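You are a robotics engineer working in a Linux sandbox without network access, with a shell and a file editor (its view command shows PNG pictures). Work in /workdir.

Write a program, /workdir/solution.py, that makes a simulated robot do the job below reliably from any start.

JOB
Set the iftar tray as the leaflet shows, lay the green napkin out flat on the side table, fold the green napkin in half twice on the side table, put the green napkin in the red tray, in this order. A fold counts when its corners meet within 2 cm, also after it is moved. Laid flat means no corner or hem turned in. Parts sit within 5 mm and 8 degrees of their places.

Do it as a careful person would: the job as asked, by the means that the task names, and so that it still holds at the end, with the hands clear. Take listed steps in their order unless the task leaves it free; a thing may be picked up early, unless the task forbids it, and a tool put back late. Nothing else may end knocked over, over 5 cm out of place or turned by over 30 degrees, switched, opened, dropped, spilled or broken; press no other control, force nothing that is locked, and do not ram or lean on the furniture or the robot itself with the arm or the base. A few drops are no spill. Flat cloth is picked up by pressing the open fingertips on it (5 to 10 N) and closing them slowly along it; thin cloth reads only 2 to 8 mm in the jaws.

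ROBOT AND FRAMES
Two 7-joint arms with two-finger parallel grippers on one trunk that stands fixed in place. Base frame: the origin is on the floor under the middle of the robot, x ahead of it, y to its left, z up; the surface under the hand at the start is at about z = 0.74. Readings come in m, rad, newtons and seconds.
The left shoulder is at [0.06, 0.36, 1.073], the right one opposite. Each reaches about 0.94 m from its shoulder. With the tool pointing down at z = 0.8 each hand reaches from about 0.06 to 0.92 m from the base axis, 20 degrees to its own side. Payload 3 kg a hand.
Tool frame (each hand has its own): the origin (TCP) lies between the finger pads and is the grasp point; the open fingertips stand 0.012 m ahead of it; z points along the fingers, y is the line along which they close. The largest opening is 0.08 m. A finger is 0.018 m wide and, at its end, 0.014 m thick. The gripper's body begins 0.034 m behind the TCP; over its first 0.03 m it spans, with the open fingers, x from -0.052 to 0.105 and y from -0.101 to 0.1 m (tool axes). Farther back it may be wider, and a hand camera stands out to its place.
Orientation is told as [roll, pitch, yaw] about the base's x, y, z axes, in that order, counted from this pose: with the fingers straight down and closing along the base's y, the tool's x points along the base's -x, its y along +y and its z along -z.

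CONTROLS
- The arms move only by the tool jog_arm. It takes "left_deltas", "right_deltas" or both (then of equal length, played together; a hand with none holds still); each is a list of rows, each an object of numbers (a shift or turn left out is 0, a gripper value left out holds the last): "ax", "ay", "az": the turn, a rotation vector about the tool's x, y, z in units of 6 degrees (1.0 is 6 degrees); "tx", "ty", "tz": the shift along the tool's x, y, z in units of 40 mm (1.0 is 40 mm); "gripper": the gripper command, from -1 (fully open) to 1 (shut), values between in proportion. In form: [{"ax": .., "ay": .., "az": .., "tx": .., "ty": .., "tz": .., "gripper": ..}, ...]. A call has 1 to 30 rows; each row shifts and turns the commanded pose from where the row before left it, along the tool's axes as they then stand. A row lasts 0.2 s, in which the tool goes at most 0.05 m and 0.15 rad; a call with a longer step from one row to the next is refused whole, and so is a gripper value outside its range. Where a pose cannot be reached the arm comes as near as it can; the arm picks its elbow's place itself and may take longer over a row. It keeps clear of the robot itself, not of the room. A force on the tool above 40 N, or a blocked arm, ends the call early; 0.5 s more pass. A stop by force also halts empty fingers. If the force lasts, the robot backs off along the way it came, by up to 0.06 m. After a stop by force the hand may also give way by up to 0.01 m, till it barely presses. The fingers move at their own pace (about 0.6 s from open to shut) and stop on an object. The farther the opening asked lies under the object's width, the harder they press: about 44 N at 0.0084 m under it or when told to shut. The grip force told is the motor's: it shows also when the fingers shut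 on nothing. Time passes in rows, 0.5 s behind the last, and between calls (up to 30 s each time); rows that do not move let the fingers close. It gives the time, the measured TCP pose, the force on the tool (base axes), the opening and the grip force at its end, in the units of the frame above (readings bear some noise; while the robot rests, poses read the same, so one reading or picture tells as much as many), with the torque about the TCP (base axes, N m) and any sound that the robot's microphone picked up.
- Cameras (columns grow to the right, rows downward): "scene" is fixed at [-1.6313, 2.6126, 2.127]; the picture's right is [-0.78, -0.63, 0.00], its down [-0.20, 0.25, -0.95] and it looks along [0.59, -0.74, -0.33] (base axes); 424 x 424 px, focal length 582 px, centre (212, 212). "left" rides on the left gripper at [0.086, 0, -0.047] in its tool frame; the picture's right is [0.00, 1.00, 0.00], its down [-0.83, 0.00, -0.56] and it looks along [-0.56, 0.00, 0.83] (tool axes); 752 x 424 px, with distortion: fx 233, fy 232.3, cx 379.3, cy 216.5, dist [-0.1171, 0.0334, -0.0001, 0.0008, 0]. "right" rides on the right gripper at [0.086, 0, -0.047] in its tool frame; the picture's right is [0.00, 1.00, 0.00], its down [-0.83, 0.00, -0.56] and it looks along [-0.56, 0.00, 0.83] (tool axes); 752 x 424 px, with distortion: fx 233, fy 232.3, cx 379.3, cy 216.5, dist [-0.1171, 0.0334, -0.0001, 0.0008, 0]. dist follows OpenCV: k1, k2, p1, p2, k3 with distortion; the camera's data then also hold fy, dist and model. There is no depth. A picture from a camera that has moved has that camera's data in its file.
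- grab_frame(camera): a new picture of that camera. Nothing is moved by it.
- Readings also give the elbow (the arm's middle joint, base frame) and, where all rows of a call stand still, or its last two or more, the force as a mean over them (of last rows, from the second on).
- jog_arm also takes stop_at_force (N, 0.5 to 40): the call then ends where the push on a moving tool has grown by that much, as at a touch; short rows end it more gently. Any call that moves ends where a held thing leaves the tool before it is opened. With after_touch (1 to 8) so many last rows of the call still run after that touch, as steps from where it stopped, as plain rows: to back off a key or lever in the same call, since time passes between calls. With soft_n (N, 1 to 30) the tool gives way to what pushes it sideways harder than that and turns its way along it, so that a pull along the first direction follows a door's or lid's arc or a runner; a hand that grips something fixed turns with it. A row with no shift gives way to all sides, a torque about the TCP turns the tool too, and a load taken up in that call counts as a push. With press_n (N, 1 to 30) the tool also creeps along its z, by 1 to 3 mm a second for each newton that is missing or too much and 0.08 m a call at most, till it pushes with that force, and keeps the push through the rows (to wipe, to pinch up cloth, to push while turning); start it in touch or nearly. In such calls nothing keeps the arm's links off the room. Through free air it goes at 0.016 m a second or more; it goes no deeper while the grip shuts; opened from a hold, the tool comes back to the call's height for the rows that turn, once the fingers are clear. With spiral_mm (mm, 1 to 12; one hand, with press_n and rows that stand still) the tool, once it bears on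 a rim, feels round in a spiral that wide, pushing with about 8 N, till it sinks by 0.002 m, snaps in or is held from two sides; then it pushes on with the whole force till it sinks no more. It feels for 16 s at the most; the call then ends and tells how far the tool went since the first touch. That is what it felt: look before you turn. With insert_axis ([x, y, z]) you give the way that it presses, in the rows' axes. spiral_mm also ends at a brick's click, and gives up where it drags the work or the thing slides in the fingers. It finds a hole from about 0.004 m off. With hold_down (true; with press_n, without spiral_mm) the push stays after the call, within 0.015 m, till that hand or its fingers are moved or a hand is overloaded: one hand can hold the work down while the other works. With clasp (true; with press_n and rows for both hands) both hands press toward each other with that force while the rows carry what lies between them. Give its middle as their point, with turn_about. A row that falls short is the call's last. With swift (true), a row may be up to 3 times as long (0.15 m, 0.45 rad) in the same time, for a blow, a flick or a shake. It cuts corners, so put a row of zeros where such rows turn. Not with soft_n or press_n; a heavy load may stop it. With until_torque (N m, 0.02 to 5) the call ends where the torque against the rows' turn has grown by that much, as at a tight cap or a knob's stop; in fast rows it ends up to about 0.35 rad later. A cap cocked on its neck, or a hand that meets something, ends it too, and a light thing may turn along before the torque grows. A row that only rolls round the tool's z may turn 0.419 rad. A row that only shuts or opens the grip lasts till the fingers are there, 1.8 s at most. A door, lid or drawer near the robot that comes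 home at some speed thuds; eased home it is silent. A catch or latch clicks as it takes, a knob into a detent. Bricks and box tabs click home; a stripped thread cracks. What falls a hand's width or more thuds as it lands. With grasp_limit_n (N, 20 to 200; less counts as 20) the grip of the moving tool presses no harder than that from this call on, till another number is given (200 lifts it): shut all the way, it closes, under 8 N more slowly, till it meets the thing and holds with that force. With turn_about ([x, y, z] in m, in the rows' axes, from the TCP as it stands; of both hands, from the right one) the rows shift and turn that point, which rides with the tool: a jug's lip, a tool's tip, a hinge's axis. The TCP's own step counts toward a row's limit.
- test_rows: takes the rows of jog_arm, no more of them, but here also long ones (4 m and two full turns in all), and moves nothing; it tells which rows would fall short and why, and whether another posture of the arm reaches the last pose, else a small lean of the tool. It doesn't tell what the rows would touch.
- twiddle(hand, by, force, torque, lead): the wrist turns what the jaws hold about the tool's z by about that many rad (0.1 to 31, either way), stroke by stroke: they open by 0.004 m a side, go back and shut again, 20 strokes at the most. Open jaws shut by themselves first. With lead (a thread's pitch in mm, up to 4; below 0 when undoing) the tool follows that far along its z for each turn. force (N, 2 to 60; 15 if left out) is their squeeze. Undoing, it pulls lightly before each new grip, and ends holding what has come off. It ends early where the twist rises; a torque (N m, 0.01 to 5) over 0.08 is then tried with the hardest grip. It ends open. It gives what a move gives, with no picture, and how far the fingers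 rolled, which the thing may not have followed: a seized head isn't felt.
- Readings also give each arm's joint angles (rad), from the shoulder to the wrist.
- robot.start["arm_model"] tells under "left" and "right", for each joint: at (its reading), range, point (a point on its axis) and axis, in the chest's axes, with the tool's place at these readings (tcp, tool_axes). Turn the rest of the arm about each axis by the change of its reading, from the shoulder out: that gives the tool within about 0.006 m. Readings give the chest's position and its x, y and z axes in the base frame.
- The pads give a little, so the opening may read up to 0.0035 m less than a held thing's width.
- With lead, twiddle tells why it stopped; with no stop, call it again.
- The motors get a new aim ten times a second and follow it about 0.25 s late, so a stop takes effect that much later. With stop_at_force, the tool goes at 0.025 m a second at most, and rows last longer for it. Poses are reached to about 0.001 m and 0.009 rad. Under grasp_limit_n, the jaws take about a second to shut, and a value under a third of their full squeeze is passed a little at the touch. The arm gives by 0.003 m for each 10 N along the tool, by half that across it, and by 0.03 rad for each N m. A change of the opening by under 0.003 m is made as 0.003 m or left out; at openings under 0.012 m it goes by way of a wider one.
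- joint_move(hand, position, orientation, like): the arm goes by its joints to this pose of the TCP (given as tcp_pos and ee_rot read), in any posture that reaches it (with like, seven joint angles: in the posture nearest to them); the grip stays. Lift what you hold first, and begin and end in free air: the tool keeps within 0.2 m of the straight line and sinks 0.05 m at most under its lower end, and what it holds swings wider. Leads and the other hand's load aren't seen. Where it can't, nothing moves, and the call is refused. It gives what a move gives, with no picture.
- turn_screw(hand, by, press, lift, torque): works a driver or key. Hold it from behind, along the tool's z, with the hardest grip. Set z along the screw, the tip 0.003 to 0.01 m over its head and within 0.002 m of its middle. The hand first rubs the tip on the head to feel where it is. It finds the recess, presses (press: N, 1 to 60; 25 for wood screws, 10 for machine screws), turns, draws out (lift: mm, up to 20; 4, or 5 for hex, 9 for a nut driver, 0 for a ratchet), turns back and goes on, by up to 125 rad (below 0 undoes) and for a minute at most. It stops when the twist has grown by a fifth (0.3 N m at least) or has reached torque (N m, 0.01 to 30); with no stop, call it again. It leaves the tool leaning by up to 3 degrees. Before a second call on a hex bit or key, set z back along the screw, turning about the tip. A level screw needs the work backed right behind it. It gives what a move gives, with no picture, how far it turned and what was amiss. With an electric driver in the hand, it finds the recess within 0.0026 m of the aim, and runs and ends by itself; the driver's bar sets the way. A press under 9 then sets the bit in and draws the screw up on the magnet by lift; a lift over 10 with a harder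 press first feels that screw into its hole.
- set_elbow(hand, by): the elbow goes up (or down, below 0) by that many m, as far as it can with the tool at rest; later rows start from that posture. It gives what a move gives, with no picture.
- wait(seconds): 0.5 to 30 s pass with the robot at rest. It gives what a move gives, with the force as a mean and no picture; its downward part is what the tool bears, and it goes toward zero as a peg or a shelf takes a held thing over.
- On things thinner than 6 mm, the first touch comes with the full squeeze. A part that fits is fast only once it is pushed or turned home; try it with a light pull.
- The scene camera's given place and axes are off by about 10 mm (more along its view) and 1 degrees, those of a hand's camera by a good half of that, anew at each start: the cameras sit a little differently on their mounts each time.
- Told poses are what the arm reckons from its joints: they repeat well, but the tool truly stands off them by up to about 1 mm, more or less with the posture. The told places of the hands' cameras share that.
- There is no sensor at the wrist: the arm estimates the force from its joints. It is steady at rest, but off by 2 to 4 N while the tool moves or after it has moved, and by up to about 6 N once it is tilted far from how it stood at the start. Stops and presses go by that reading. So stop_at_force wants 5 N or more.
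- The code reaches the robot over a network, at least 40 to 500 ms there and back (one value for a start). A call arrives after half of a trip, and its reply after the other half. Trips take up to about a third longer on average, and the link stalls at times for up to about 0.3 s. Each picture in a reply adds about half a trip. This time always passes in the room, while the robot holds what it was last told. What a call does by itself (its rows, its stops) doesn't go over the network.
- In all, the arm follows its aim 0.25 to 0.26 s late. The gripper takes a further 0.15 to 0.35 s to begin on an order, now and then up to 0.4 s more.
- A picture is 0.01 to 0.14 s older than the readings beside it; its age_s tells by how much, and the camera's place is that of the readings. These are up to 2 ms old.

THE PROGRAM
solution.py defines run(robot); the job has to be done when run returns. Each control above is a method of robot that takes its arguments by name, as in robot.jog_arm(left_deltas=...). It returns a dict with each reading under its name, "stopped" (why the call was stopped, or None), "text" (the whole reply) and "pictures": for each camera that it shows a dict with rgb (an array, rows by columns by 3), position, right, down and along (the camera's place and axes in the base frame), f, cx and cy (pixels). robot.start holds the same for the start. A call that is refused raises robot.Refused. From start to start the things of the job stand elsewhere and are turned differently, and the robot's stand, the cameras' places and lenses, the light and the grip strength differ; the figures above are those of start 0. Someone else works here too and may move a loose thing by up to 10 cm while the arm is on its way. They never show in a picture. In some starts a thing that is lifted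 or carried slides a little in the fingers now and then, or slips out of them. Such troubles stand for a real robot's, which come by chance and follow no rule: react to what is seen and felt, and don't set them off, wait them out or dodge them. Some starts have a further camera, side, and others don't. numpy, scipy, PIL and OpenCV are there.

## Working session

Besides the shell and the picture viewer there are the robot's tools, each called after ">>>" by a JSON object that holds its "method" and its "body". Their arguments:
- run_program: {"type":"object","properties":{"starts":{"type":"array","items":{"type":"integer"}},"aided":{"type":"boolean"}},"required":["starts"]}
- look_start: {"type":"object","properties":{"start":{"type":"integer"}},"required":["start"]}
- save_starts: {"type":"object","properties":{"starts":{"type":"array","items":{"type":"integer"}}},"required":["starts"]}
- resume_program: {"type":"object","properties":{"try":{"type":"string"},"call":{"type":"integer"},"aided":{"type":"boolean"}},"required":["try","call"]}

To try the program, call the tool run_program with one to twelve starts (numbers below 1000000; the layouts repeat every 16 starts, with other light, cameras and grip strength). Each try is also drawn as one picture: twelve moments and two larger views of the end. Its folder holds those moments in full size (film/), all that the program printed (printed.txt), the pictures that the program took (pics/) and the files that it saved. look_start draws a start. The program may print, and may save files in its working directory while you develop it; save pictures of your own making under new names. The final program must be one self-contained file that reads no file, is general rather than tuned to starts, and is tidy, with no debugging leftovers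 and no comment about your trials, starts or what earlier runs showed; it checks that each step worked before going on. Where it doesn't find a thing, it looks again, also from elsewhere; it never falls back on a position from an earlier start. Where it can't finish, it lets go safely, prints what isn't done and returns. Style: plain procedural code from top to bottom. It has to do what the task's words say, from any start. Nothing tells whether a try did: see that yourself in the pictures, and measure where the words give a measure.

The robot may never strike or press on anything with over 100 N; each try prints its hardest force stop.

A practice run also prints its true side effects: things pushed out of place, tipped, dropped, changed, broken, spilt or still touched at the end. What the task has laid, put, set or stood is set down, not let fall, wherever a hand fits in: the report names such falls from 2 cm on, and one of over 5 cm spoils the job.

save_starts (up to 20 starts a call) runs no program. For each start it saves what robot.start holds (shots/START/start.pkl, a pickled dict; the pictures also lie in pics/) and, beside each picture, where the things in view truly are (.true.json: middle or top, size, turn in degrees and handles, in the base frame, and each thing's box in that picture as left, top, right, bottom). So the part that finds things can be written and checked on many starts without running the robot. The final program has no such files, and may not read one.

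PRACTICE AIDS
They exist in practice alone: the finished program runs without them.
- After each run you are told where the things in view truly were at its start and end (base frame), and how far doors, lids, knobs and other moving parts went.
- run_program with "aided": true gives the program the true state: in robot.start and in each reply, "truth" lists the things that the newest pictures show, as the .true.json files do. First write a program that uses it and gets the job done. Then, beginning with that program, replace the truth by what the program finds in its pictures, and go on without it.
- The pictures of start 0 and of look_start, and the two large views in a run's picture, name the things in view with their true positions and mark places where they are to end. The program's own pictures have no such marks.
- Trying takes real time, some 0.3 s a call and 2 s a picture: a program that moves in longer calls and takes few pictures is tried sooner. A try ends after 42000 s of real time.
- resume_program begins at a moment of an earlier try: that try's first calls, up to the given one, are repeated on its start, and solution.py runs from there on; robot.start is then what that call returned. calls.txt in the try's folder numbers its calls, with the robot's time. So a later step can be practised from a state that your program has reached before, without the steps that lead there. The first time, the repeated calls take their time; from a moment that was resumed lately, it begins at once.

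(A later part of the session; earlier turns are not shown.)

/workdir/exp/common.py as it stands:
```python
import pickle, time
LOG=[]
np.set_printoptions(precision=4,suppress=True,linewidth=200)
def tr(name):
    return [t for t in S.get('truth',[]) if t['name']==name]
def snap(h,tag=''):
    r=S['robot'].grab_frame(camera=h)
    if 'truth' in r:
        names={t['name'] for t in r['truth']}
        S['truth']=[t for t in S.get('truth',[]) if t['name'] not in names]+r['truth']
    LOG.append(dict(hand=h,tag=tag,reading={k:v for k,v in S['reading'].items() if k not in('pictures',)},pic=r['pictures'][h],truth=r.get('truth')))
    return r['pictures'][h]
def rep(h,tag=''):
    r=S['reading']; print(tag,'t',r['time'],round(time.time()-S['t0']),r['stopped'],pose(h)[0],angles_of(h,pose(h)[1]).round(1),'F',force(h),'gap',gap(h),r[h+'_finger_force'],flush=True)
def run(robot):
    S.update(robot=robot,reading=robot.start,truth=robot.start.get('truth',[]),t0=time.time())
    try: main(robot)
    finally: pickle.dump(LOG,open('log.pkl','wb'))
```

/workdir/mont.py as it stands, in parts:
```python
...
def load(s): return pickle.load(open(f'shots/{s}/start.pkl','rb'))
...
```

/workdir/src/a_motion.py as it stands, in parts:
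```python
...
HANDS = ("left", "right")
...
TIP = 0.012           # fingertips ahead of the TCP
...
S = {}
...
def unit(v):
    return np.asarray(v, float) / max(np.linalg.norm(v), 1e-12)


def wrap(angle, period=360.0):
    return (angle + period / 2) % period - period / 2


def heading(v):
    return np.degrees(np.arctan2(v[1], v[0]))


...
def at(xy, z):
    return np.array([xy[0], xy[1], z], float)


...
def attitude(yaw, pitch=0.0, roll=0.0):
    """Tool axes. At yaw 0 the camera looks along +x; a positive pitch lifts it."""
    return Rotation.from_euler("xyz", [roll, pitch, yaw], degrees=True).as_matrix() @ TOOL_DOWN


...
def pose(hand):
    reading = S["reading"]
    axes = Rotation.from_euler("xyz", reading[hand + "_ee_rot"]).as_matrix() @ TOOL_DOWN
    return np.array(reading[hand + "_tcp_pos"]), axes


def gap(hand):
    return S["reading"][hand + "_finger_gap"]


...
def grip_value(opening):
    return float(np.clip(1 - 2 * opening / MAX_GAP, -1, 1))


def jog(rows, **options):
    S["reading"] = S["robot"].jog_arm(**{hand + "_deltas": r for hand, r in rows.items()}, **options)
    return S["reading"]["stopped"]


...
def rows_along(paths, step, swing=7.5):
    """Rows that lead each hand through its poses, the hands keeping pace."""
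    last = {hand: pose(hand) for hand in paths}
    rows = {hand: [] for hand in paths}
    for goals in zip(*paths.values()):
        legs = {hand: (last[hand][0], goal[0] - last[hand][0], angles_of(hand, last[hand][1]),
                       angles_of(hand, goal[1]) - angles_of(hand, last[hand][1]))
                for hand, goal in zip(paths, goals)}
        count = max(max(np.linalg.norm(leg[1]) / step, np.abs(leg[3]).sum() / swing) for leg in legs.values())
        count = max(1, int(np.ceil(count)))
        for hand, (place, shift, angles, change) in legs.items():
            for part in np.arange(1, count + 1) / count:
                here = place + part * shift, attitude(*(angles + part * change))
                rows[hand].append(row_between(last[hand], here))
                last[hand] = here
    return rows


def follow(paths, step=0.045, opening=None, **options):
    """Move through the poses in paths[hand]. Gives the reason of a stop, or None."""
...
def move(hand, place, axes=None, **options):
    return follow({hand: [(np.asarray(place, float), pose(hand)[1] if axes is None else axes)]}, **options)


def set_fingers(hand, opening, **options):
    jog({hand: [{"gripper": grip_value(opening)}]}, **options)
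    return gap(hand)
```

```bash
cd /workdir && cat >> exp/common.py <<'E'
_f=open('log.txt','w')
import builtins
def print(*a,**k):
    k.pop('flush',None); builtins.print(*a,**k,file=_f,flush=True)
def nap():
    n=tr('green napkin')[0]; print('   napkin',n['own_corners'],n['lies_open'],n['top_z'],{k:v for k,v in n.items() if k not in('name','own_corners','lies_open','top_z','corners')}); return np.array(n['own_corners']),np.array(n['centre'])
E
cat > exp/e2.py <<'E'
def pinch(h,xy,yaw,w=0.04,z=0.74):
    A=attitude(yaw)
    follow({h:[(at(xy,z+0.07),A)]},opening=w); rep(h,'above'); snap(h)
    move(h,at(xy,z+TIP+0.003),A,step=0.02); rep(h,'down')
    jog({h:[{}]*4},press_n=7); rep(h,'press')
    jog({h:[{'gripper':grip_value(o)} for o in np.linspace(w,0,8)]+[{}]*2},press_n=7); rep(h,'closed'); snap(h)
def main(robot):
    C,N=nap()
    c=C[3,:2]; d=unit(N[:2]-c)
    p=c+0.025*d
    yaw=wrap(heading(d)-90,180)
    move('right',[0.5,N[1]-0.25,1.0],attitude(90,-10))
    pinch('left',p,yaw)
    move('left',at(p,0.8)); rep('left'); snap('left'); nap()
    move('left',[0.5,N[1]+0.05,1.22]); rep('left'); snap('right'); nap(); snap('left')
    robot.wait(seconds=2); snap('right'); nap()
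    move('left',[0.5,N[1]+0.05,1.22],attitude(yaw-90)); snap('right'); nap()
    follow({'left':[([0.7,N[1]+0.1,1.2],attitude(-20)),([0.7,N[1]+0.1,1.14],attitude(-20)),([0.3,N[1]+0.1,0.77],attitude(-20))]},step=0.03); rep('left'); snap('right'); nap()
    set_fingers('left',0.05)
    move('left',[0.3,N[1]+0.1,0.9])
    move('left',[0.5,N[1]+0.1,0.95],attitude(0,30),opening=0.08); snap('left'); nap(); rep('left')
E
sed -i 's/goal\[0\] - last\[hand\]\[0\]/np.asarray(goal[0]) - last[hand][0]/' src/a_motion.py
cat src/a_motion.py exp/common.py exp/e2.py > solution.py
cat > sheet.py <<'E'
import sys,glob,cv2,numpy as np
# sheet.py rundir out cols scale [first last]
d,out,cols,sc=sys.argv[1],sys.argv[2],int(sys.argv[3]),float(sys.argv[4])
fs=sorted(f for f in glob.glob(d+'/pics/*.png') if '/000_' not in f)
if len(sys.argv)>5: fs=fs[int(sys.argv[5]):int(sys.argv[6])]
ims=[]
for f in fs:
    im=cv2.imread(f)
    if 'left' in f or 'right' in f: im=im[::-1,::-1]
    im=cv2.resize(im,(int(752*sc),int(424*sc)),interpolation=cv2.INTER_AREA)
    cv2.putText(im,f.split('/')[-1][:-4],(5,18),0,0.55,(0,255,255),2); ims.append(im)
while len(ims)%cols: ims.append(ims[0]*0)
cv2.imwrite(out,np.vstack([np.hstack(ims[i:i+cols]) for i in range(0,len(ims),cols)]))
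E
```

```text
(no output)
```

>>> {"method": "run_program", "body": {"starts": [10,15], "aided": true}}

```text
start 10: the program ran to its end; ended at 37 s after 22 calls; force stops 0; side effects: none; picture: runs/004_start10/film.png
truly, at the start (base frame, m): red tray middle [0.423, -0.036, 0.748], turned -91.0 degrees; steel coaster middle [0.408, -0.377, 0.758], turned -175.0 degrees; tea glass middle [0.661, -0.382, 0.766], turned -92.0 degrees; glass cover middle [0.599, -0.25, 0.762], turned 20.0 degrees; date bowl middle [0.398, -0.269, 0.762], turned -92.0 degrees; date middle [0.275, -0.247, 0.754], turned -30.0 degrees; date middle [0.325, -0.249, 0.759], turned -90.0 degrees; date middle [0.338, -0.371, 0.759], turned 86.0 degrees; green napkin middle [0.501, 0.245, 0.754], its own corners [[0.468, 0.23, 0.741], [0.425, 0.294, 0.745], [0.479, 0.314, 0.747], [0.551, 0.131, 0.741]], 32% lying open; side table top [0.625, -0.065, 0.74], turned -90.0 degrees; red tray top [0.368, -0.035, 0.744], turned -91.0 degrees; wooden board middle [0.432, -0.306, 0.745], turned -92.0 degrees; iftar tray leaflet middle [0.806, -0.076, 0.873], turned -82.0 degrees
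truly, at the end (base frame, m): red tray middle [0.423, -0.036, 0.748], turned -91.0 degrees; steel coaster middle [0.408, -0.377, 0.758], turned -175.0 degrees; tea glass middle [0.661, -0.382, 0.766], turned -92.0 degrees; glass cover middle [0.599, -0.25, 0.762], turned 20.0 degrees; date bowl middle [0.398, -0.269, 0.762], turned -92.0 degrees; date middle [0.275, -0.247, 0.754], turned -30.0 degrees; date middle [0.325, -0.249, 0.759], turned -90.0 degrees; date middle [0.338, -0.371, 0.759], turned 86.0 degrees; green napkin middle [0.462, 0.362, 0.75], its own corners [[0.426, 0.37, 0.741], [0.642, 0.415, 0.75], [0.524, 0.278, 0.743], [0.294, 0.33, 0.741]], 41% lying open; side table top [0.625, -0.065, 0.74], turned -90.0 degrees; red tray top [0.368, -0.035, 0.744], turned -91.0 degrees; iftar tray leaflet middle [0.806, -0.076, 0.873], turned -82.0 degrees; wooden board middle [0.432, -0.306, 0.745], turned -92.0 degrees

start 15: the program ran to its end; ended at 46 s after 22 calls; force stops 0; side effects: none; picture: runs/004_start15/film.png
truly, at the start (base frame, m): red tray middle [0.434, -0.162, 0.748], turned -91.0 degrees; steel coaster middle [0.456, -0.497, 0.758], turned -114.0 degrees; tea glass middle [0.562, -0.529, 0.784], turned -168.0 degrees; glass cover middle [0.565, -0.384, 0.766], turned 6.0 degrees; date bowl middle [0.405, -0.377, 0.762], turned -92.0 degrees; date middle [0.392, -0.511, 0.749], turned 21.0 degrees; date middle [0.482, -0.37, 0.759], turned 81.0 degrees; green napkin middle [0.504, 0.138, 0.754], its own corners [[0.462, 0.11, 0.74], [0.419, 0.164, 0.749], [0.537, 0.28, 0.741], [0.601, 0.047, 0.743]], 39% lying open; side table top [0.625, -0.165, 0.74], turned -90.0 degrees; red tray top [0.379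, -0.161, 0.744], turned -91.0 degrees; wooden board middle [0.439, -0.414, 0.745], turned -92.0 degrees; iftar tray leaflet middle [0.732, -0.181, 0.873], turned -87.0 degrees
truly, at the end (base frame, m): red tray middle [0.434, -0.162, 0.748], turned -91.0 degrees; steel coaster middle [0.456, -0.497, 0.758], turned -114.0 degrees; tea glass middle [0.562, -0.529, 0.784], turned -168.0 degrees; glass cover middle [0.565, -0.384, 0.766], turned 6.0 degrees; date bowl middle [0.405, -0.377, 0.762], turned -92.0 degrees; date middle [0.296, -0.325, 0.759], turned -41.0 degrees; date middle [0.392, -0.511, 0.749], turned 21.0 degrees; date middle [0.482, -0.37, 0.759], turned 81.0 degrees; green napkin middle [0.453, 0.242, 0.749], its own corners [[0.446, 0.201, 0.741], [0.6, 0.359, 0.743], [0.51, 0.234, 0.741], [0.277, 0.219, 0.741]], 48% lying open; side table top [0.625, -0.165, 0.74], turned -90.0 degrees; red tray top [0.379, -0.161, 0.744], turned -91.0 degrees; iftar tray leaflet middle [0.739, -0.183, 0.873], turned -88.0 degrees; wooden board middle [0.439, -0.414, 0.745], turned -92.0 degrees
```

```bash
cd /workdir; cat runs/004_start10/log.txt runs/004_start15/log.txt; python3 sheet.py runs/004_start10 v/a.png 3 0.8
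```

```text
   napkin [[0.468, 0.23, 0.741], [0.425, 0.294, 0.745], [0.479, 0.314, 0.747], [0.551, 0.131, 0.741]] 0.32 0.786 {'centre': [0.501, 0.245, 0.754]}
above t 5.3 11 None [0.5405 0.1531 0.8104] [23.9 -0.3  0.1] F [-0.3 -0.4 -1.2] gap 0.04 0.0
down t 6.8 17 None [0.5415 0.1546 0.7549] [23.3  0.3 -0.3] F [-1.1 -1.   2.1] gap 0.04 0.0
press t 8.3 24 None [0.5413 0.1544 0.7532] [23.3  0.2 -0.2] F [-0.8 -0.3  5. ] gap 0.04 0.6
closed t 11.4 45 None [0.5415 0.1538 0.7533] [23.2  0.2 -0.4] F [-2.1  0.2  7.2] gap 0.0019 40.6
 t 12.7 58 None [0.5406 0.1545 0.7968] [23.2  0.3 -0.2] F [-0.9  1.4 -1.9] gap 0.0019 40.3
   napkin [[0.468, 0.229, 0.741], [0.426, 0.294, 0.746], [0.485, 0.313, 0.747], [0.544, 0.146, 0.778]] 0.33 0.796 {'centre': [0.5, 0.24, 0.756]}
 t 15.6 82 None [0.4994 0.2943 1.2203] [23.2  0.3 -0.3] F [-0.8 -1.7 -2. ] gap 0.0019 40.1
   napkin [[0.415, 0.312, 0.961], [0.49, 0.335, 0.826], [0.586, 0.27, 0.957], [0.502, 0.288, 1.2]] 0.12 1.219 {'centre': [0.508, 0.302, 1.022]}
   napkin [[0.436, 0.325, 0.959], [0.49, 0.335, 0.826], [0.574, 0.24, 0.96], [0.503, 0.287, 1.2]] 0.13 1.219 {'centre': [0.509, 0.3, 1.022]}
   napkin [[0.535, 0.353, 0.96], [0.537, 0.3, 0.825], [0.438, 0.231, 0.962], [0.491, 0.293, 1.203]] 0.13 1.219 {'centre': [0.505, 0.287, 1.023]}
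 t 31.3 166 None [0.2997 0.3463 0.769 ] [-20.1   0.1   0. ] F [-0.9 -1.7  0.5] gap 0.0019 40.0
   napkin [[0.426, 0.37, 0.741], [0.642, 0.415, 0.75], [0.524, 0.277, 0.743], [0.296, 0.338, 0.75]] 0.41 0.782 {'centre': [0.462, 0.361, 0.751]}
   napkin [[0.426, 0.37, 0.741], [0.642, 0.415, 0.75], [0.524, 0.278, 0.743], [0.294, 0.33, 0.741]] 0.41 0.782 {'centre': [0.462, 0.362, 0.75]}
 t 36.7 184 None [0.5001 0.3458 0.9507] [ 0.2 29.8  0.2] F [-1.3 -0.7 -0.5] gap 0.08 0.0
   napkin [[0.462, 0.11, 0.74], [0.419, 0.164, 0.749], [0.537, 0.28, 0.741], [0.601, 0.047, 0.743]] 0.39 0.787 {'centre': [0.504, 0.138, 0.754]}
above t 5.5 11 None [0.5828 0.064  0.8107] [46.9  0.  -0.1] F [-1.1  0.1  0.1] gap 0.04 0.0
down t 6.9 17 None [0.5823 0.0636 0.7549] [46.5  0.  -0.4] F [-0.5 -0.8  1.1] gap 0.04 0.1
press t 8.3 25 None [0.5828 0.0635 0.7536] [46.6  0.  -0.1] F [-1.2  2.2  7.9] gap 0.04 0.1
closed t 19.4 97 None [0.583  0.0635 0.7536] [46.8  0.1 -0.1] F [0.  1.5 7.2] gap 0.0019 40.3
 t 20.6 107 None [0.5818 0.0642 0.797 ] [46.8  0.2 -0. ] F [0.1 2.  0. ] gap 0.0019 40.5
   napkin [[0.462, 0.11, 0.74], [0.419, 0.164, 0.749], [0.537, 0.292, 0.741], [0.59, 0.062, 0.776]] 0.41 0.795 {'centre': [0.509, 0.131, 0.755]}
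 t 23.5 123 None [0.5005 0.187  1.2201] [46.8  0.2 -0. ] F [ 0.9 -0.2 -1.2] gap 0.0019 41.2
   napkin [[0.52, 0.164, 0.961], [0.467, 0.228, 0.824], [0.508, 0.164, 0.955], [0.508, 0.185, 1.199]] 0.16 1.219 {'centre': [0.501, 0.194, 1.023]}
   napkin [[0.523, 0.168, 0.962], [0.475, 0.228, 0.823], [0.505, 0.166, 0.955], [0.508, 0.185, 1.199]] 0.16 1.219 {'centre': [0.504, 0.194, 1.023]}
   napkin [[0.479, 0.165, 0.962], [0.55, 0.205, 0.825], [0.484, 0.194, 0.955], [0.497, 0.181, 1.199]] 0.15 1.219 {'centre': [0.508, 0.183, 1.024]}
 t 36.8 184 None [0.3004 0.2388 0.769 ] [-20.3   0.    0.1] F [-0.5  0.3  0.6] gap 0.0019 40.9
   napkin [[0.446, 0.201, 0.741], [0.6, 0.359, 0.743], [0.51, 0.234, 0.741], [0.301, 0.231, 0.748]] 0.45 0.774 {'centre': [0.453, 0.242, 0.75]}
   napkin [[0.446, 0.201, 0.741], [0.6, 0.359, 0.743], [0.51, 0.234, 0.741], [0.277, 0.219, 0.741]] 0.48 0.774 {'centre': [0.453, 0.242, 0.749]}
 t 45.4 210 None [0.5004 0.2395 0.9494] [ 0.  30.1  0.1] F [ 0.6 -1.4  2.1] gap 0.0799 0.1
```

View /workdir/v/a.png

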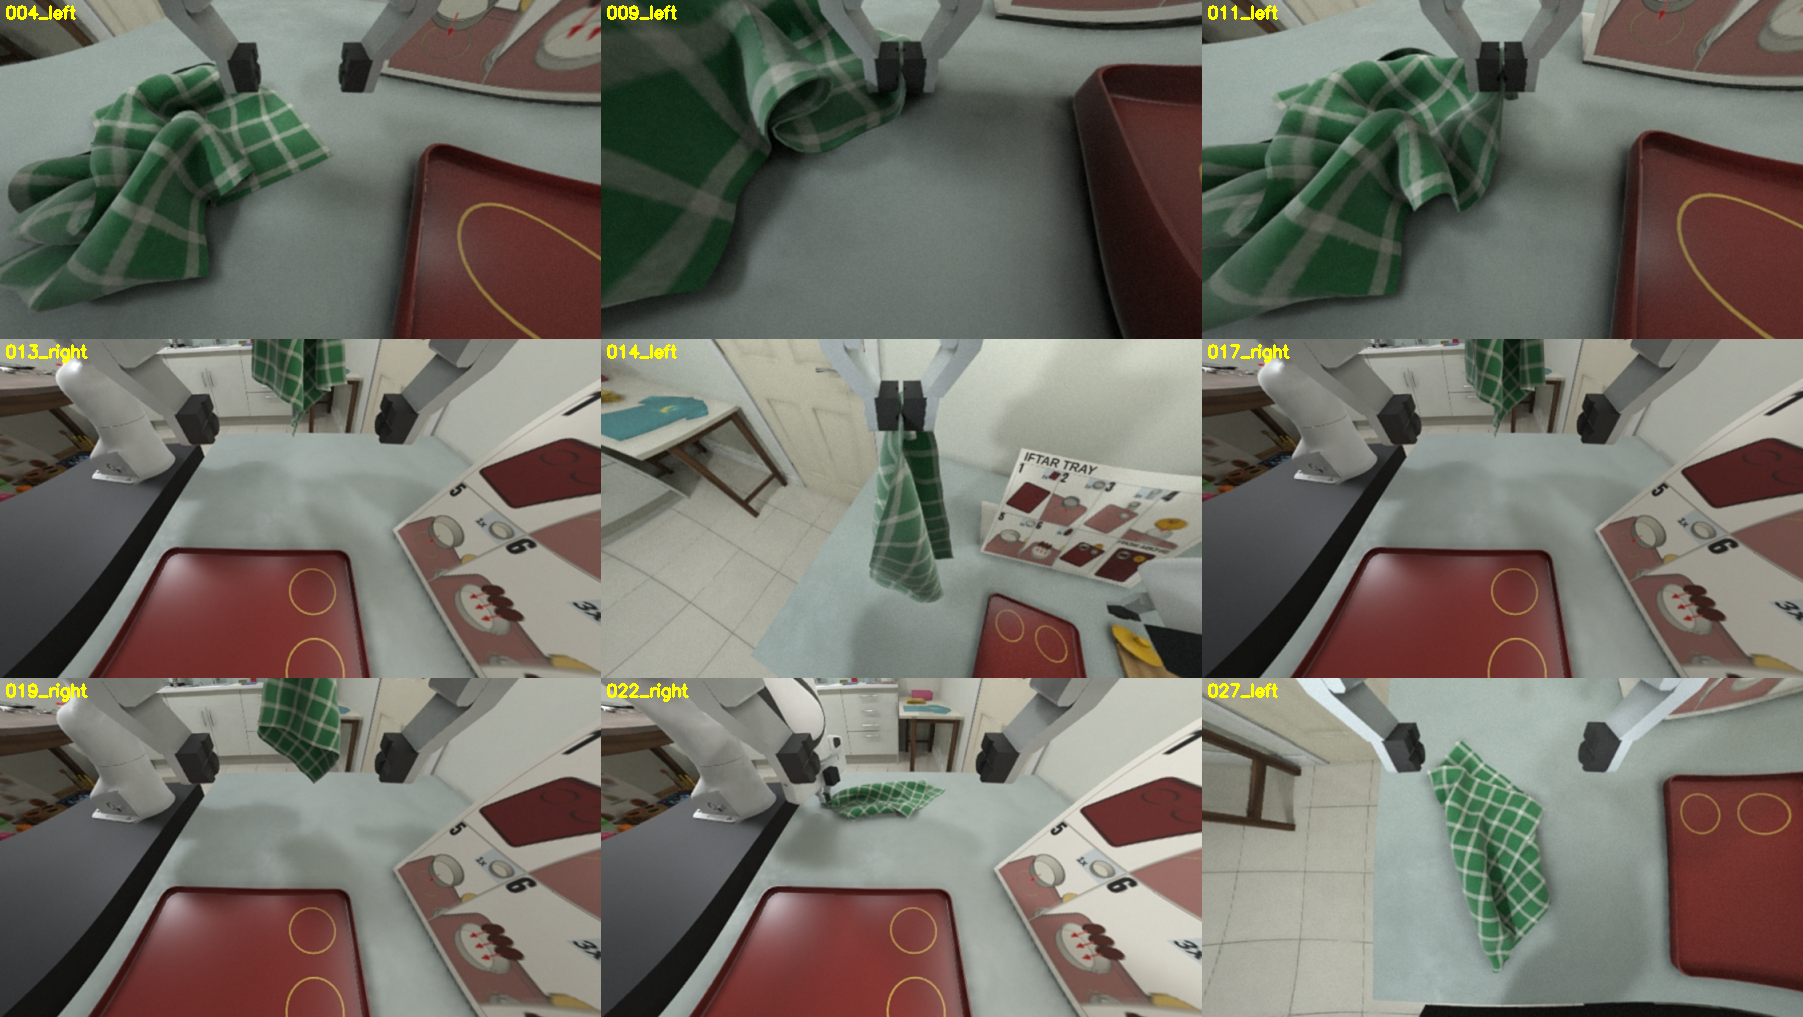

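```bash
cd /workdir
cat > src/b_camera.py <<'E'


# ---------------------------------------------------------------- cameras

def camera_pose(view):
    """Place and axes (right, down, along) of a view's camera, with its mount corrected."""
    mount = S["mount"][view["hand"]]
    told = np.column_stack([view["right"], view["down"], view["along"]])
    return view["position"] + told @ mount[:3], told @ Rotation.from_rotvec(mount[3:6]).as_matrix()


def lens(view):
    zoom = 1 + S["mount"][view["hand"]][6]
    return np.array([[view["f"] * zoom, 0, view["cx"]], [0, view["fy"] * zoom, view["cy"]], [0, 0, 1]])


def project(view, points):
    """Pixels of base-frame points; those that the lens cannot see land far outside the picture."""
    place, axes = camera_pose(view)
    local = (np.asarray(points) - place) @ axes
    depth = np.maximum(local[..., 2], 1e-6)
    x, y = np.clip(local[..., 0] / depth, -3, 3), np.clip(local[..., 1] / depth, -3, 3)
    k1, k2, p1, p2, k3 = view["dist"]
    r2 = x * x + y * y
    radial = 1 + r2 * (k1 + r2 * (k2 + r2 * k3))
    k = lens(view)
    return np.stack([k[0, 0] * (x * radial + 2 * p1 * x * y + p2 * (r2 + 2 * x * x)) + k[0, 2],
                     k[1, 1] * (y * radial + 2 * p2 * x * y + p1 * (r2 + 2 * y * y)) + k[1, 2]], -1)


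def rays(view, pixels):
    """The camera's place and the unit directions in which it sees the pixels."""
    place, axes = camera_pose(view)
    flat = cv2.undistortPointsIter(np.array(pixels, float).reshape(-1, 1, 2), lens(view), np.array(view["dist"], float),
                                   None, None, (cv2.TERM_CRITERIA_COUNT, 25, 0))[:, 0]
    ways = np.column_stack([flat, np.ones(len(flat))]) @ axes.T
    return place, ways / np.linalg.norm(ways, axis=1, keepdims=True)


def on_plane(view, pixels, z):
    place, ways = rays(view, pixels)
    return place[:2] + ways[:, :2] * ((z - place[2]) / np.minimum(ways[:, 2], -1e-3))[:, None]


def sample(image, pixels):
    pixels = np.asarray(pixels, np.float32)
    return cv2.remap(image, pixels[..., 0], pixels[..., 1], cv2.INTER_LINEAR)
E
cat > ba.py <<'E'
import sys,pickle
exec(open('src/a_motion.py').read()+open('src/b_camera.py').read())
np.set_printoptions(precision=4,suppress=True,linewidth=200)
def lens(view):
    m=S['mount'][view['hand']]
    return np.array([[view["f"]*(1+m[6]), 0, view["cx"]+m[7]*100], [0, view["fy"]*(1+m[6]), view["cy"]+m[8]*100], [0, 0, 1]])
for s in (1,6,8,9):
  L=pickle.load(open(f'runs/003_start{s}/log.pkl','rb'))
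  for h in HANDS:
    S['mount']={h:np.zeros(11)}
    V=[dict(l['pic'],hand=h) for l in L if l['hand']==h]
    d0=V[0]['dist'].copy()
    sift=cv2.SIFT_create(contrastThreshold=0.02)
    F=[sift.detectAndCompute(cv2.cvtColor(v['rgb'],cv2.COLOR_RGB2GRAY),None) for v in V]
    M=[]
    for i in range(len(V)):
        for j in range(i):
            m=[a for a,b in cv2.BFMatcher().knnMatch(F[i][1],F[j][1],k=2) if a.distance<0.75*b.distance]
            if m: M.append([i,j,np.array([F[i][0][a.queryIdx].pt for a in m])-0.25,np.array([F[j][0][a.trainIdx].pt for a in m])-0.25])
    def res(x,split=False):
        m=np.zeros(11); m[:len(x)]=x; S['mount'][h]=m
        for v in V: v['dist']=d0+[m[9],m[10],0,0,0]
        out=[]
        for i,j,a,b in M:
            if not len(a): out.append(np.zeros(0)); continue
            p,u=rays(V[i],a); q,w=rays(V[j],b); t=unit(q-p)
            n1=np.cross(t,u); n2=np.cross(t,w)
            out.append(233*(n1*w).sum(1)/np.sqrt((n1**2).sum(1)+(n2**2).sum(1)))
        return out if split else np.concatenate(out)
    for m,r in zip(M,res(np.zeros(6),True)): m[2]=m[2][abs(r)<15]; m[3]=m[3][abs(r)<15]
    for n in (6,7,9,11):
        r=least_squares(res,np.zeros(n),loss='soft_l1',x_scale=0.01); r=least_squares(res,r.x,loss='cauchy',f_scale=0.4,x_scale=0.01)
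        sd=np.sqrt(np.diag(np.linalg.inv(r.jac.T@r.jac)))*0.3
        print(s,h,len(r.fun),round(np.median(abs(r.fun)),3),round(r.cost,1),r.x, sd[6:] if n==11 else '')
E
python3 ba.py
```

```text
1 left 1084 0.267 125.1 [ 0.0024  0.0065 -0.0007 -0.0067  0.0009  0.0017] 
1 left 1084 0.255 124.8 [ 0.0023  0.007   0.0002 -0.0053  0.0014  0.0012 -0.0041] 
1 left 1084 0.254 124.6 [ 0.0018  0.007   0.0003 -0.0057  0.0006  0.0016 -0.0046 -0.005   0.0014] 
1 left 1084 0.271 125.0 [ 0.0029  0.0066 -0.0015 -0.0083  0.0013  0.0011  0.0045  0.0044  0.004  -0.0048  0.002 ] [0.0023 0.0018 0.0047 0.0021 0.001 ]
1 right 1168 0.391 167.9 [-0.0014  0.0001  0.0029 -0.0047  0.0059 -0.0102] 
1 right 1168 0.394 167.8 [-0.0014  0.0001  0.0024 -0.0048  0.0058 -0.0103  0.0019] 
1 right 1168 0.378 167.6 [-0.0011  0.      0.002  -0.0044  0.0063 -0.0103  0.0029  0.0039 -0.0012] 
1 right 1168 0.375 167.4 [-0.001   0.0001  0.0019 -0.0044  0.0062 -0.0101  0.002   0.0042 -0.0005  0.0022 -0.0008] [0.0024 0.0021 0.0023 0.0017 0.0008]
6 left 961 0.261 122.2 [-0.0003 -0.0036  0.0102  0.0018 -0.0005  0.002 ] 
6 left 961 0.254 122.1 [-0.0001 -0.0037  0.0098  0.0014 -0.001   0.0021  0.0019] 
6 left 961 0.26 121.7 [-0.0001 -0.0045  0.0108  0.0059 -0.0003  0.0024 -0.0008  0.0021 -0.0157] 
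6 left 961 0.258 121.3 [-0.0002 -0.0041  0.0102  0.0064  0.0008  0.0024  0.0016  0.0039 -0.0141 -0.0062  0.0047] [0.0026 0.0022 0.0048 0.0024 0.0014]
6 right 776 0.531 132.5 [-0.0014  0.0002  0.0026 -0.0122 -0.0037 -0.004 ] 
6 right 776 0.508 132.4 [-0.0015 -0.0003  0.0007 -0.0138 -0.0032 -0.0042  0.0068] 
6 right 776 0.488 130.6 [-0.0028 -0.0003  0.003  -0.0099 -0.0049 -0.0039 -0.0019 -0.013  -0.0107] 
6 right 776 0.497 130.0 [-0.0027  0.0002  0.0019 -0.0094 -0.0057 -0.003  -0.0026 -0.014  -0.0077  0.0058 -0.0014] [0.0022 0.0018 0.003  0.002  0.0009]
8 left 796 0.188 80.3 [-0.0017  0.0076 -0.0147  0.0011 -0.0113  0.0059] 
8 left 796 0.194 80.2 [-0.0016  0.0073 -0.0164  0.0003 -0.0117  0.0067  0.0059] 
8 left 796 0.187 79.3 [-0.0027  0.0058 -0.0145  0.0052 -0.0131  0.0087  0.0013 -0.0109 -0.0198] 
8 left 796 0.177 78.6 [-0.0027  0.0059 -0.0151  0.0061 -0.0109  0.0084  0.0046 -0.0057 -0.0214 -0.0098  0.0043] [0.0022 0.003  0.0045 0.0025 0.0013]
8 right 847 0.512 127.0 [ 0.0005 -0.0055  0.0037  0.0036 -0.0044 -0.008 ] 
8 right 847 0.508 126.8 [ 0.0005 -0.0057  0.0029  0.0031 -0.0043 -0.0079  0.0033] 
8 right 847 0.497 126.6 [-0.0005 -0.006   0.0034  0.0033 -0.0046 -0.0077  0.0014 -0.0078 -0.0027] 
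8 right 847 0.49 126.5 [ 0.0008 -0.005   0.001   0.0023 -0.0044 -0.0077  0.0084  0.0015  0.007   0.0006  0.0007] [0.0029 0.0025 0.0037 0.0019 0.0009]
9 left 1024 0.244 120.8 [-0.003  -0.0006  0.0051 -0.0055  0.0094  0.0088] 
9 left 1024 0.247 120.4 [-0.0029 -0.0011  0.004  -0.0068  0.0091  0.0095  0.0049] 
9 left 1024 0.244 120.1 [-0.0032 -0.0005  0.003  -0.0107  0.0085  0.0094  0.0073 -0.0036  0.0132] 
9 left 1024 0.239 119.0 [-0.0027  0.0004  0.0013 -0.0122  0.0089  0.0086  0.0126  0.0009  0.022  -0.0048  0.0053] [0.003  0.0026 0.005  0.0027 0.0014]
9 right 909 0.463 131.7 [ 0.0034  0.003  -0.0154  0.0032 -0.0069 -0.0036] 
9 right 909 0.487 131.4 [ 0.0031  0.0039 -0.014   0.0054 -0.0064 -0.0036 -0.0073] 
9 right 909 0.487 130.4 [ 0.0009  0.0031 -0.015   0.0035 -0.0081 -0.0033 -0.0032 -0.0198 -0.0007] 
9 right 909 0.491 130.1 [ 0.0009  0.0031 -0.0152  0.004  -0.0088 -0.0032 -0.0048 -0.0213 -0.0018  0.0053 -0.0023] [0.0029 0.0016 0.0035 0.0019 0.0009]
```

```bash
cd /workdir && cat > src/b_camera.py <<'E'


# ---------------------------------------------------------------- cameras

def look(hand):
    """A new picture of this hand's camera, with the pose and opening that the hand had."""
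    picture = S["robot"].grab_frame(camera=hand)["pictures"][hand]
    return dict(picture, hand=hand, tool=pose(hand), gap=gap(hand))


def camera_pose(view):
    """Place and axes (right, down, along) of a view's camera, with its mount corrected."""
    mount = S["mount"][view["hand"]]
    told = np.column_stack([view["right"], view["down"], view["along"]])
    return view["position"] + told @ mount[:3], told @ cv2.Rodrigues(mount[3:])[0]


def project(view, points):
    """Pixels of base-frame points; those that the lens cannot see land far outside the picture."""
    place, axes = camera_pose(view)
    local = (np.asarray(points) - place) @ axes
    depth = np.maximum(local[..., 2], 1e-6)
    x, y = np.clip(local[..., 0] / depth, -3, 3), np.clip(local[..., 1] / depth, -3, 3)
    k1, k2, p1, p2, k3 = view["dist"]
    r2 = x * x + y * y
    radial = 1 + r2 * (k1 + r2 * (k2 + r2 * k3))
    return np.stack([view["f"] * (x * radial + 2 * p1 * x * y + p2 * (r2 + 2 * x * x)) + view["cx"] - PIX,
                     view["fy"] * (y * radial + 2 * p2 * x * y + p1 * (r2 + 2 * y * y)) + view["cy"] - PIX], -1)


def rays(view, pixels):
    """The camera's place and the unit directions in which it sees the pixels."""
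    place, axes = camera_pose(view)
    lens = np.array([[view["f"], 0, view["cx"] - PIX], [0, view["fy"], view["cy"] - PIX], [0, 0, 1]])
    flat = cv2.undistortPointsIter(np.array(pixels, float).reshape(-1, 1, 2), lens, np.array(view["dist"], float),
                                   None, None, (cv2.TERM_CRITERIA_COUNT, 25, 0))[:, 0]
    ways = np.column_stack([flat, np.ones(len(flat))]) @ axes.T
    return place, ways / np.linalg.norm(ways, axis=1, keepdims=True)


def on_plane(view, pixels, z):
    place, ways = rays(view, pixels)
    return place[:2] + ways[:, :2] * ((z - place[2]) / np.minimum(ways[:, 2], -1e-3))[:, None]


def sample(image, pixels):
    pixels = np.asarray(pixels, np.float32)
    return cv2.remap(image, pixels[..., 0], pixels[..., 1], cv2.INTER_LINEAR)


def box_corners(xs, ys, zs):
    return np.array([[x, y, z] for x in xs for y in ys for z in zs])


def clear_pixels(view):
    """1 where the picture shows the room, 0 where the hand's own fingers and body may hide it."""
    if "clear" not in view:
        clear = np.zeros(view["rgb"].shape[:2], np.uint8)
        clear[2:-2, 2:-2] = 1
        place, axes = view["tool"]
        half = view["gap"] / 2
        parts = [box_corners([0.0, 0.035], np.linspace(-0.1, 0.1, 9), [-0.032, -0.06])]
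        for side in (-1, 1):
            pad = box_corners([-0.011, 0.011], side * (half + np.array([-0.003, 0.017])), [-0.012, 0.014])
            root = box_corners([-0.013, 0.013], side * (half + np.array([-0.003, 0.031])), [-0.03, -0.06])
            parts += [pad, np.vstack([pad[::2], root])]
        for part in parts:
            cv2.fillConvexPoly(clear, cv2.convexHull(project(view, place + part @ axes.T).astype(np.int32)), 0)
        view["clear"] = clear
    return view["clear"]


def plan_grid(low, high, cell):
    """The xy of every cell of a plan; rows run along x, columns along y."""
    return np.stack(np.meshgrid(np.arange(low[0], high[0], cell), np.arange(low[1], high[1], cell), indexing="ij"), -1)


def raised(xy, z):
    xy = np.asarray(xy, float)
    return np.concatenate([xy, np.full(xy.shape[:-1] + (1,), z)], -1)


def plan_of(view, grid, z):
    """The view as seen from straight above at height z, and where it is valid."""
    pixels = project(view, raised(grid, z))
    return sample(view["rgb"], pixels).astype(np.float32), sample(clear_pixels(view), pixels) > 0
E
cat > dev.py <<'E'
import sys,pickle,glob,time
for f in sorted(glob.glob('/workdir/src/*.py')): exec(compile(open(f).read(),f,'exec'))
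np.set_printoptions(precision=4,suppress=True,linewidth=200)
PIX=0.0
def views(d):
    L=pickle.load(open(f'{d}/log.pkl','rb')); V=[]
    for l in L:
        if 'pic' not in l: continue
        S['reading']=l['reading']; h=l['hand']
        V.append(dict(l['pic'],hand=h,tool=pose(h),gap=gap(h),truth=l['truth'],tag=l.get('tag'),mount=l.get('mount')))
    S['mount']={h:np.zeros(6) for h in HANDS}
    return V
def tru(V,name):
    for v in V:
        t=[t for t in v['truth'] if t['name']==name]
        if t: return t
def save(n,im):
    im=np.clip(im,0,255).astype(np.uint8)
    cv2.imwrite(f'/workdir/v/{n}.png',im[...,::-1] if im.ndim==3 else im)
def tile(ims,cols):
    ims=list(ims)
    while len(ims)%cols: ims.append(ims[0]*0)
    return np.vstack([np.hstack(ims[i:i+cols]) for i in range(0,len(ims),cols)])
E
cat > t3.py <<'E'
from dev import *
ims=[]
for s in (8,9):
    V=views(f'runs/003_start{s}')
    for v in V[0::2]:
        im=v['rgb'].copy(); im[clear_pixels(v)==0]//=2; ims.append(cv2.resize(im[::-1,::-1],None,fx=0.8,fy=0.8))
save('a',tile(ims,3))
E
python3 t3.py
```

```text
(no output)
```

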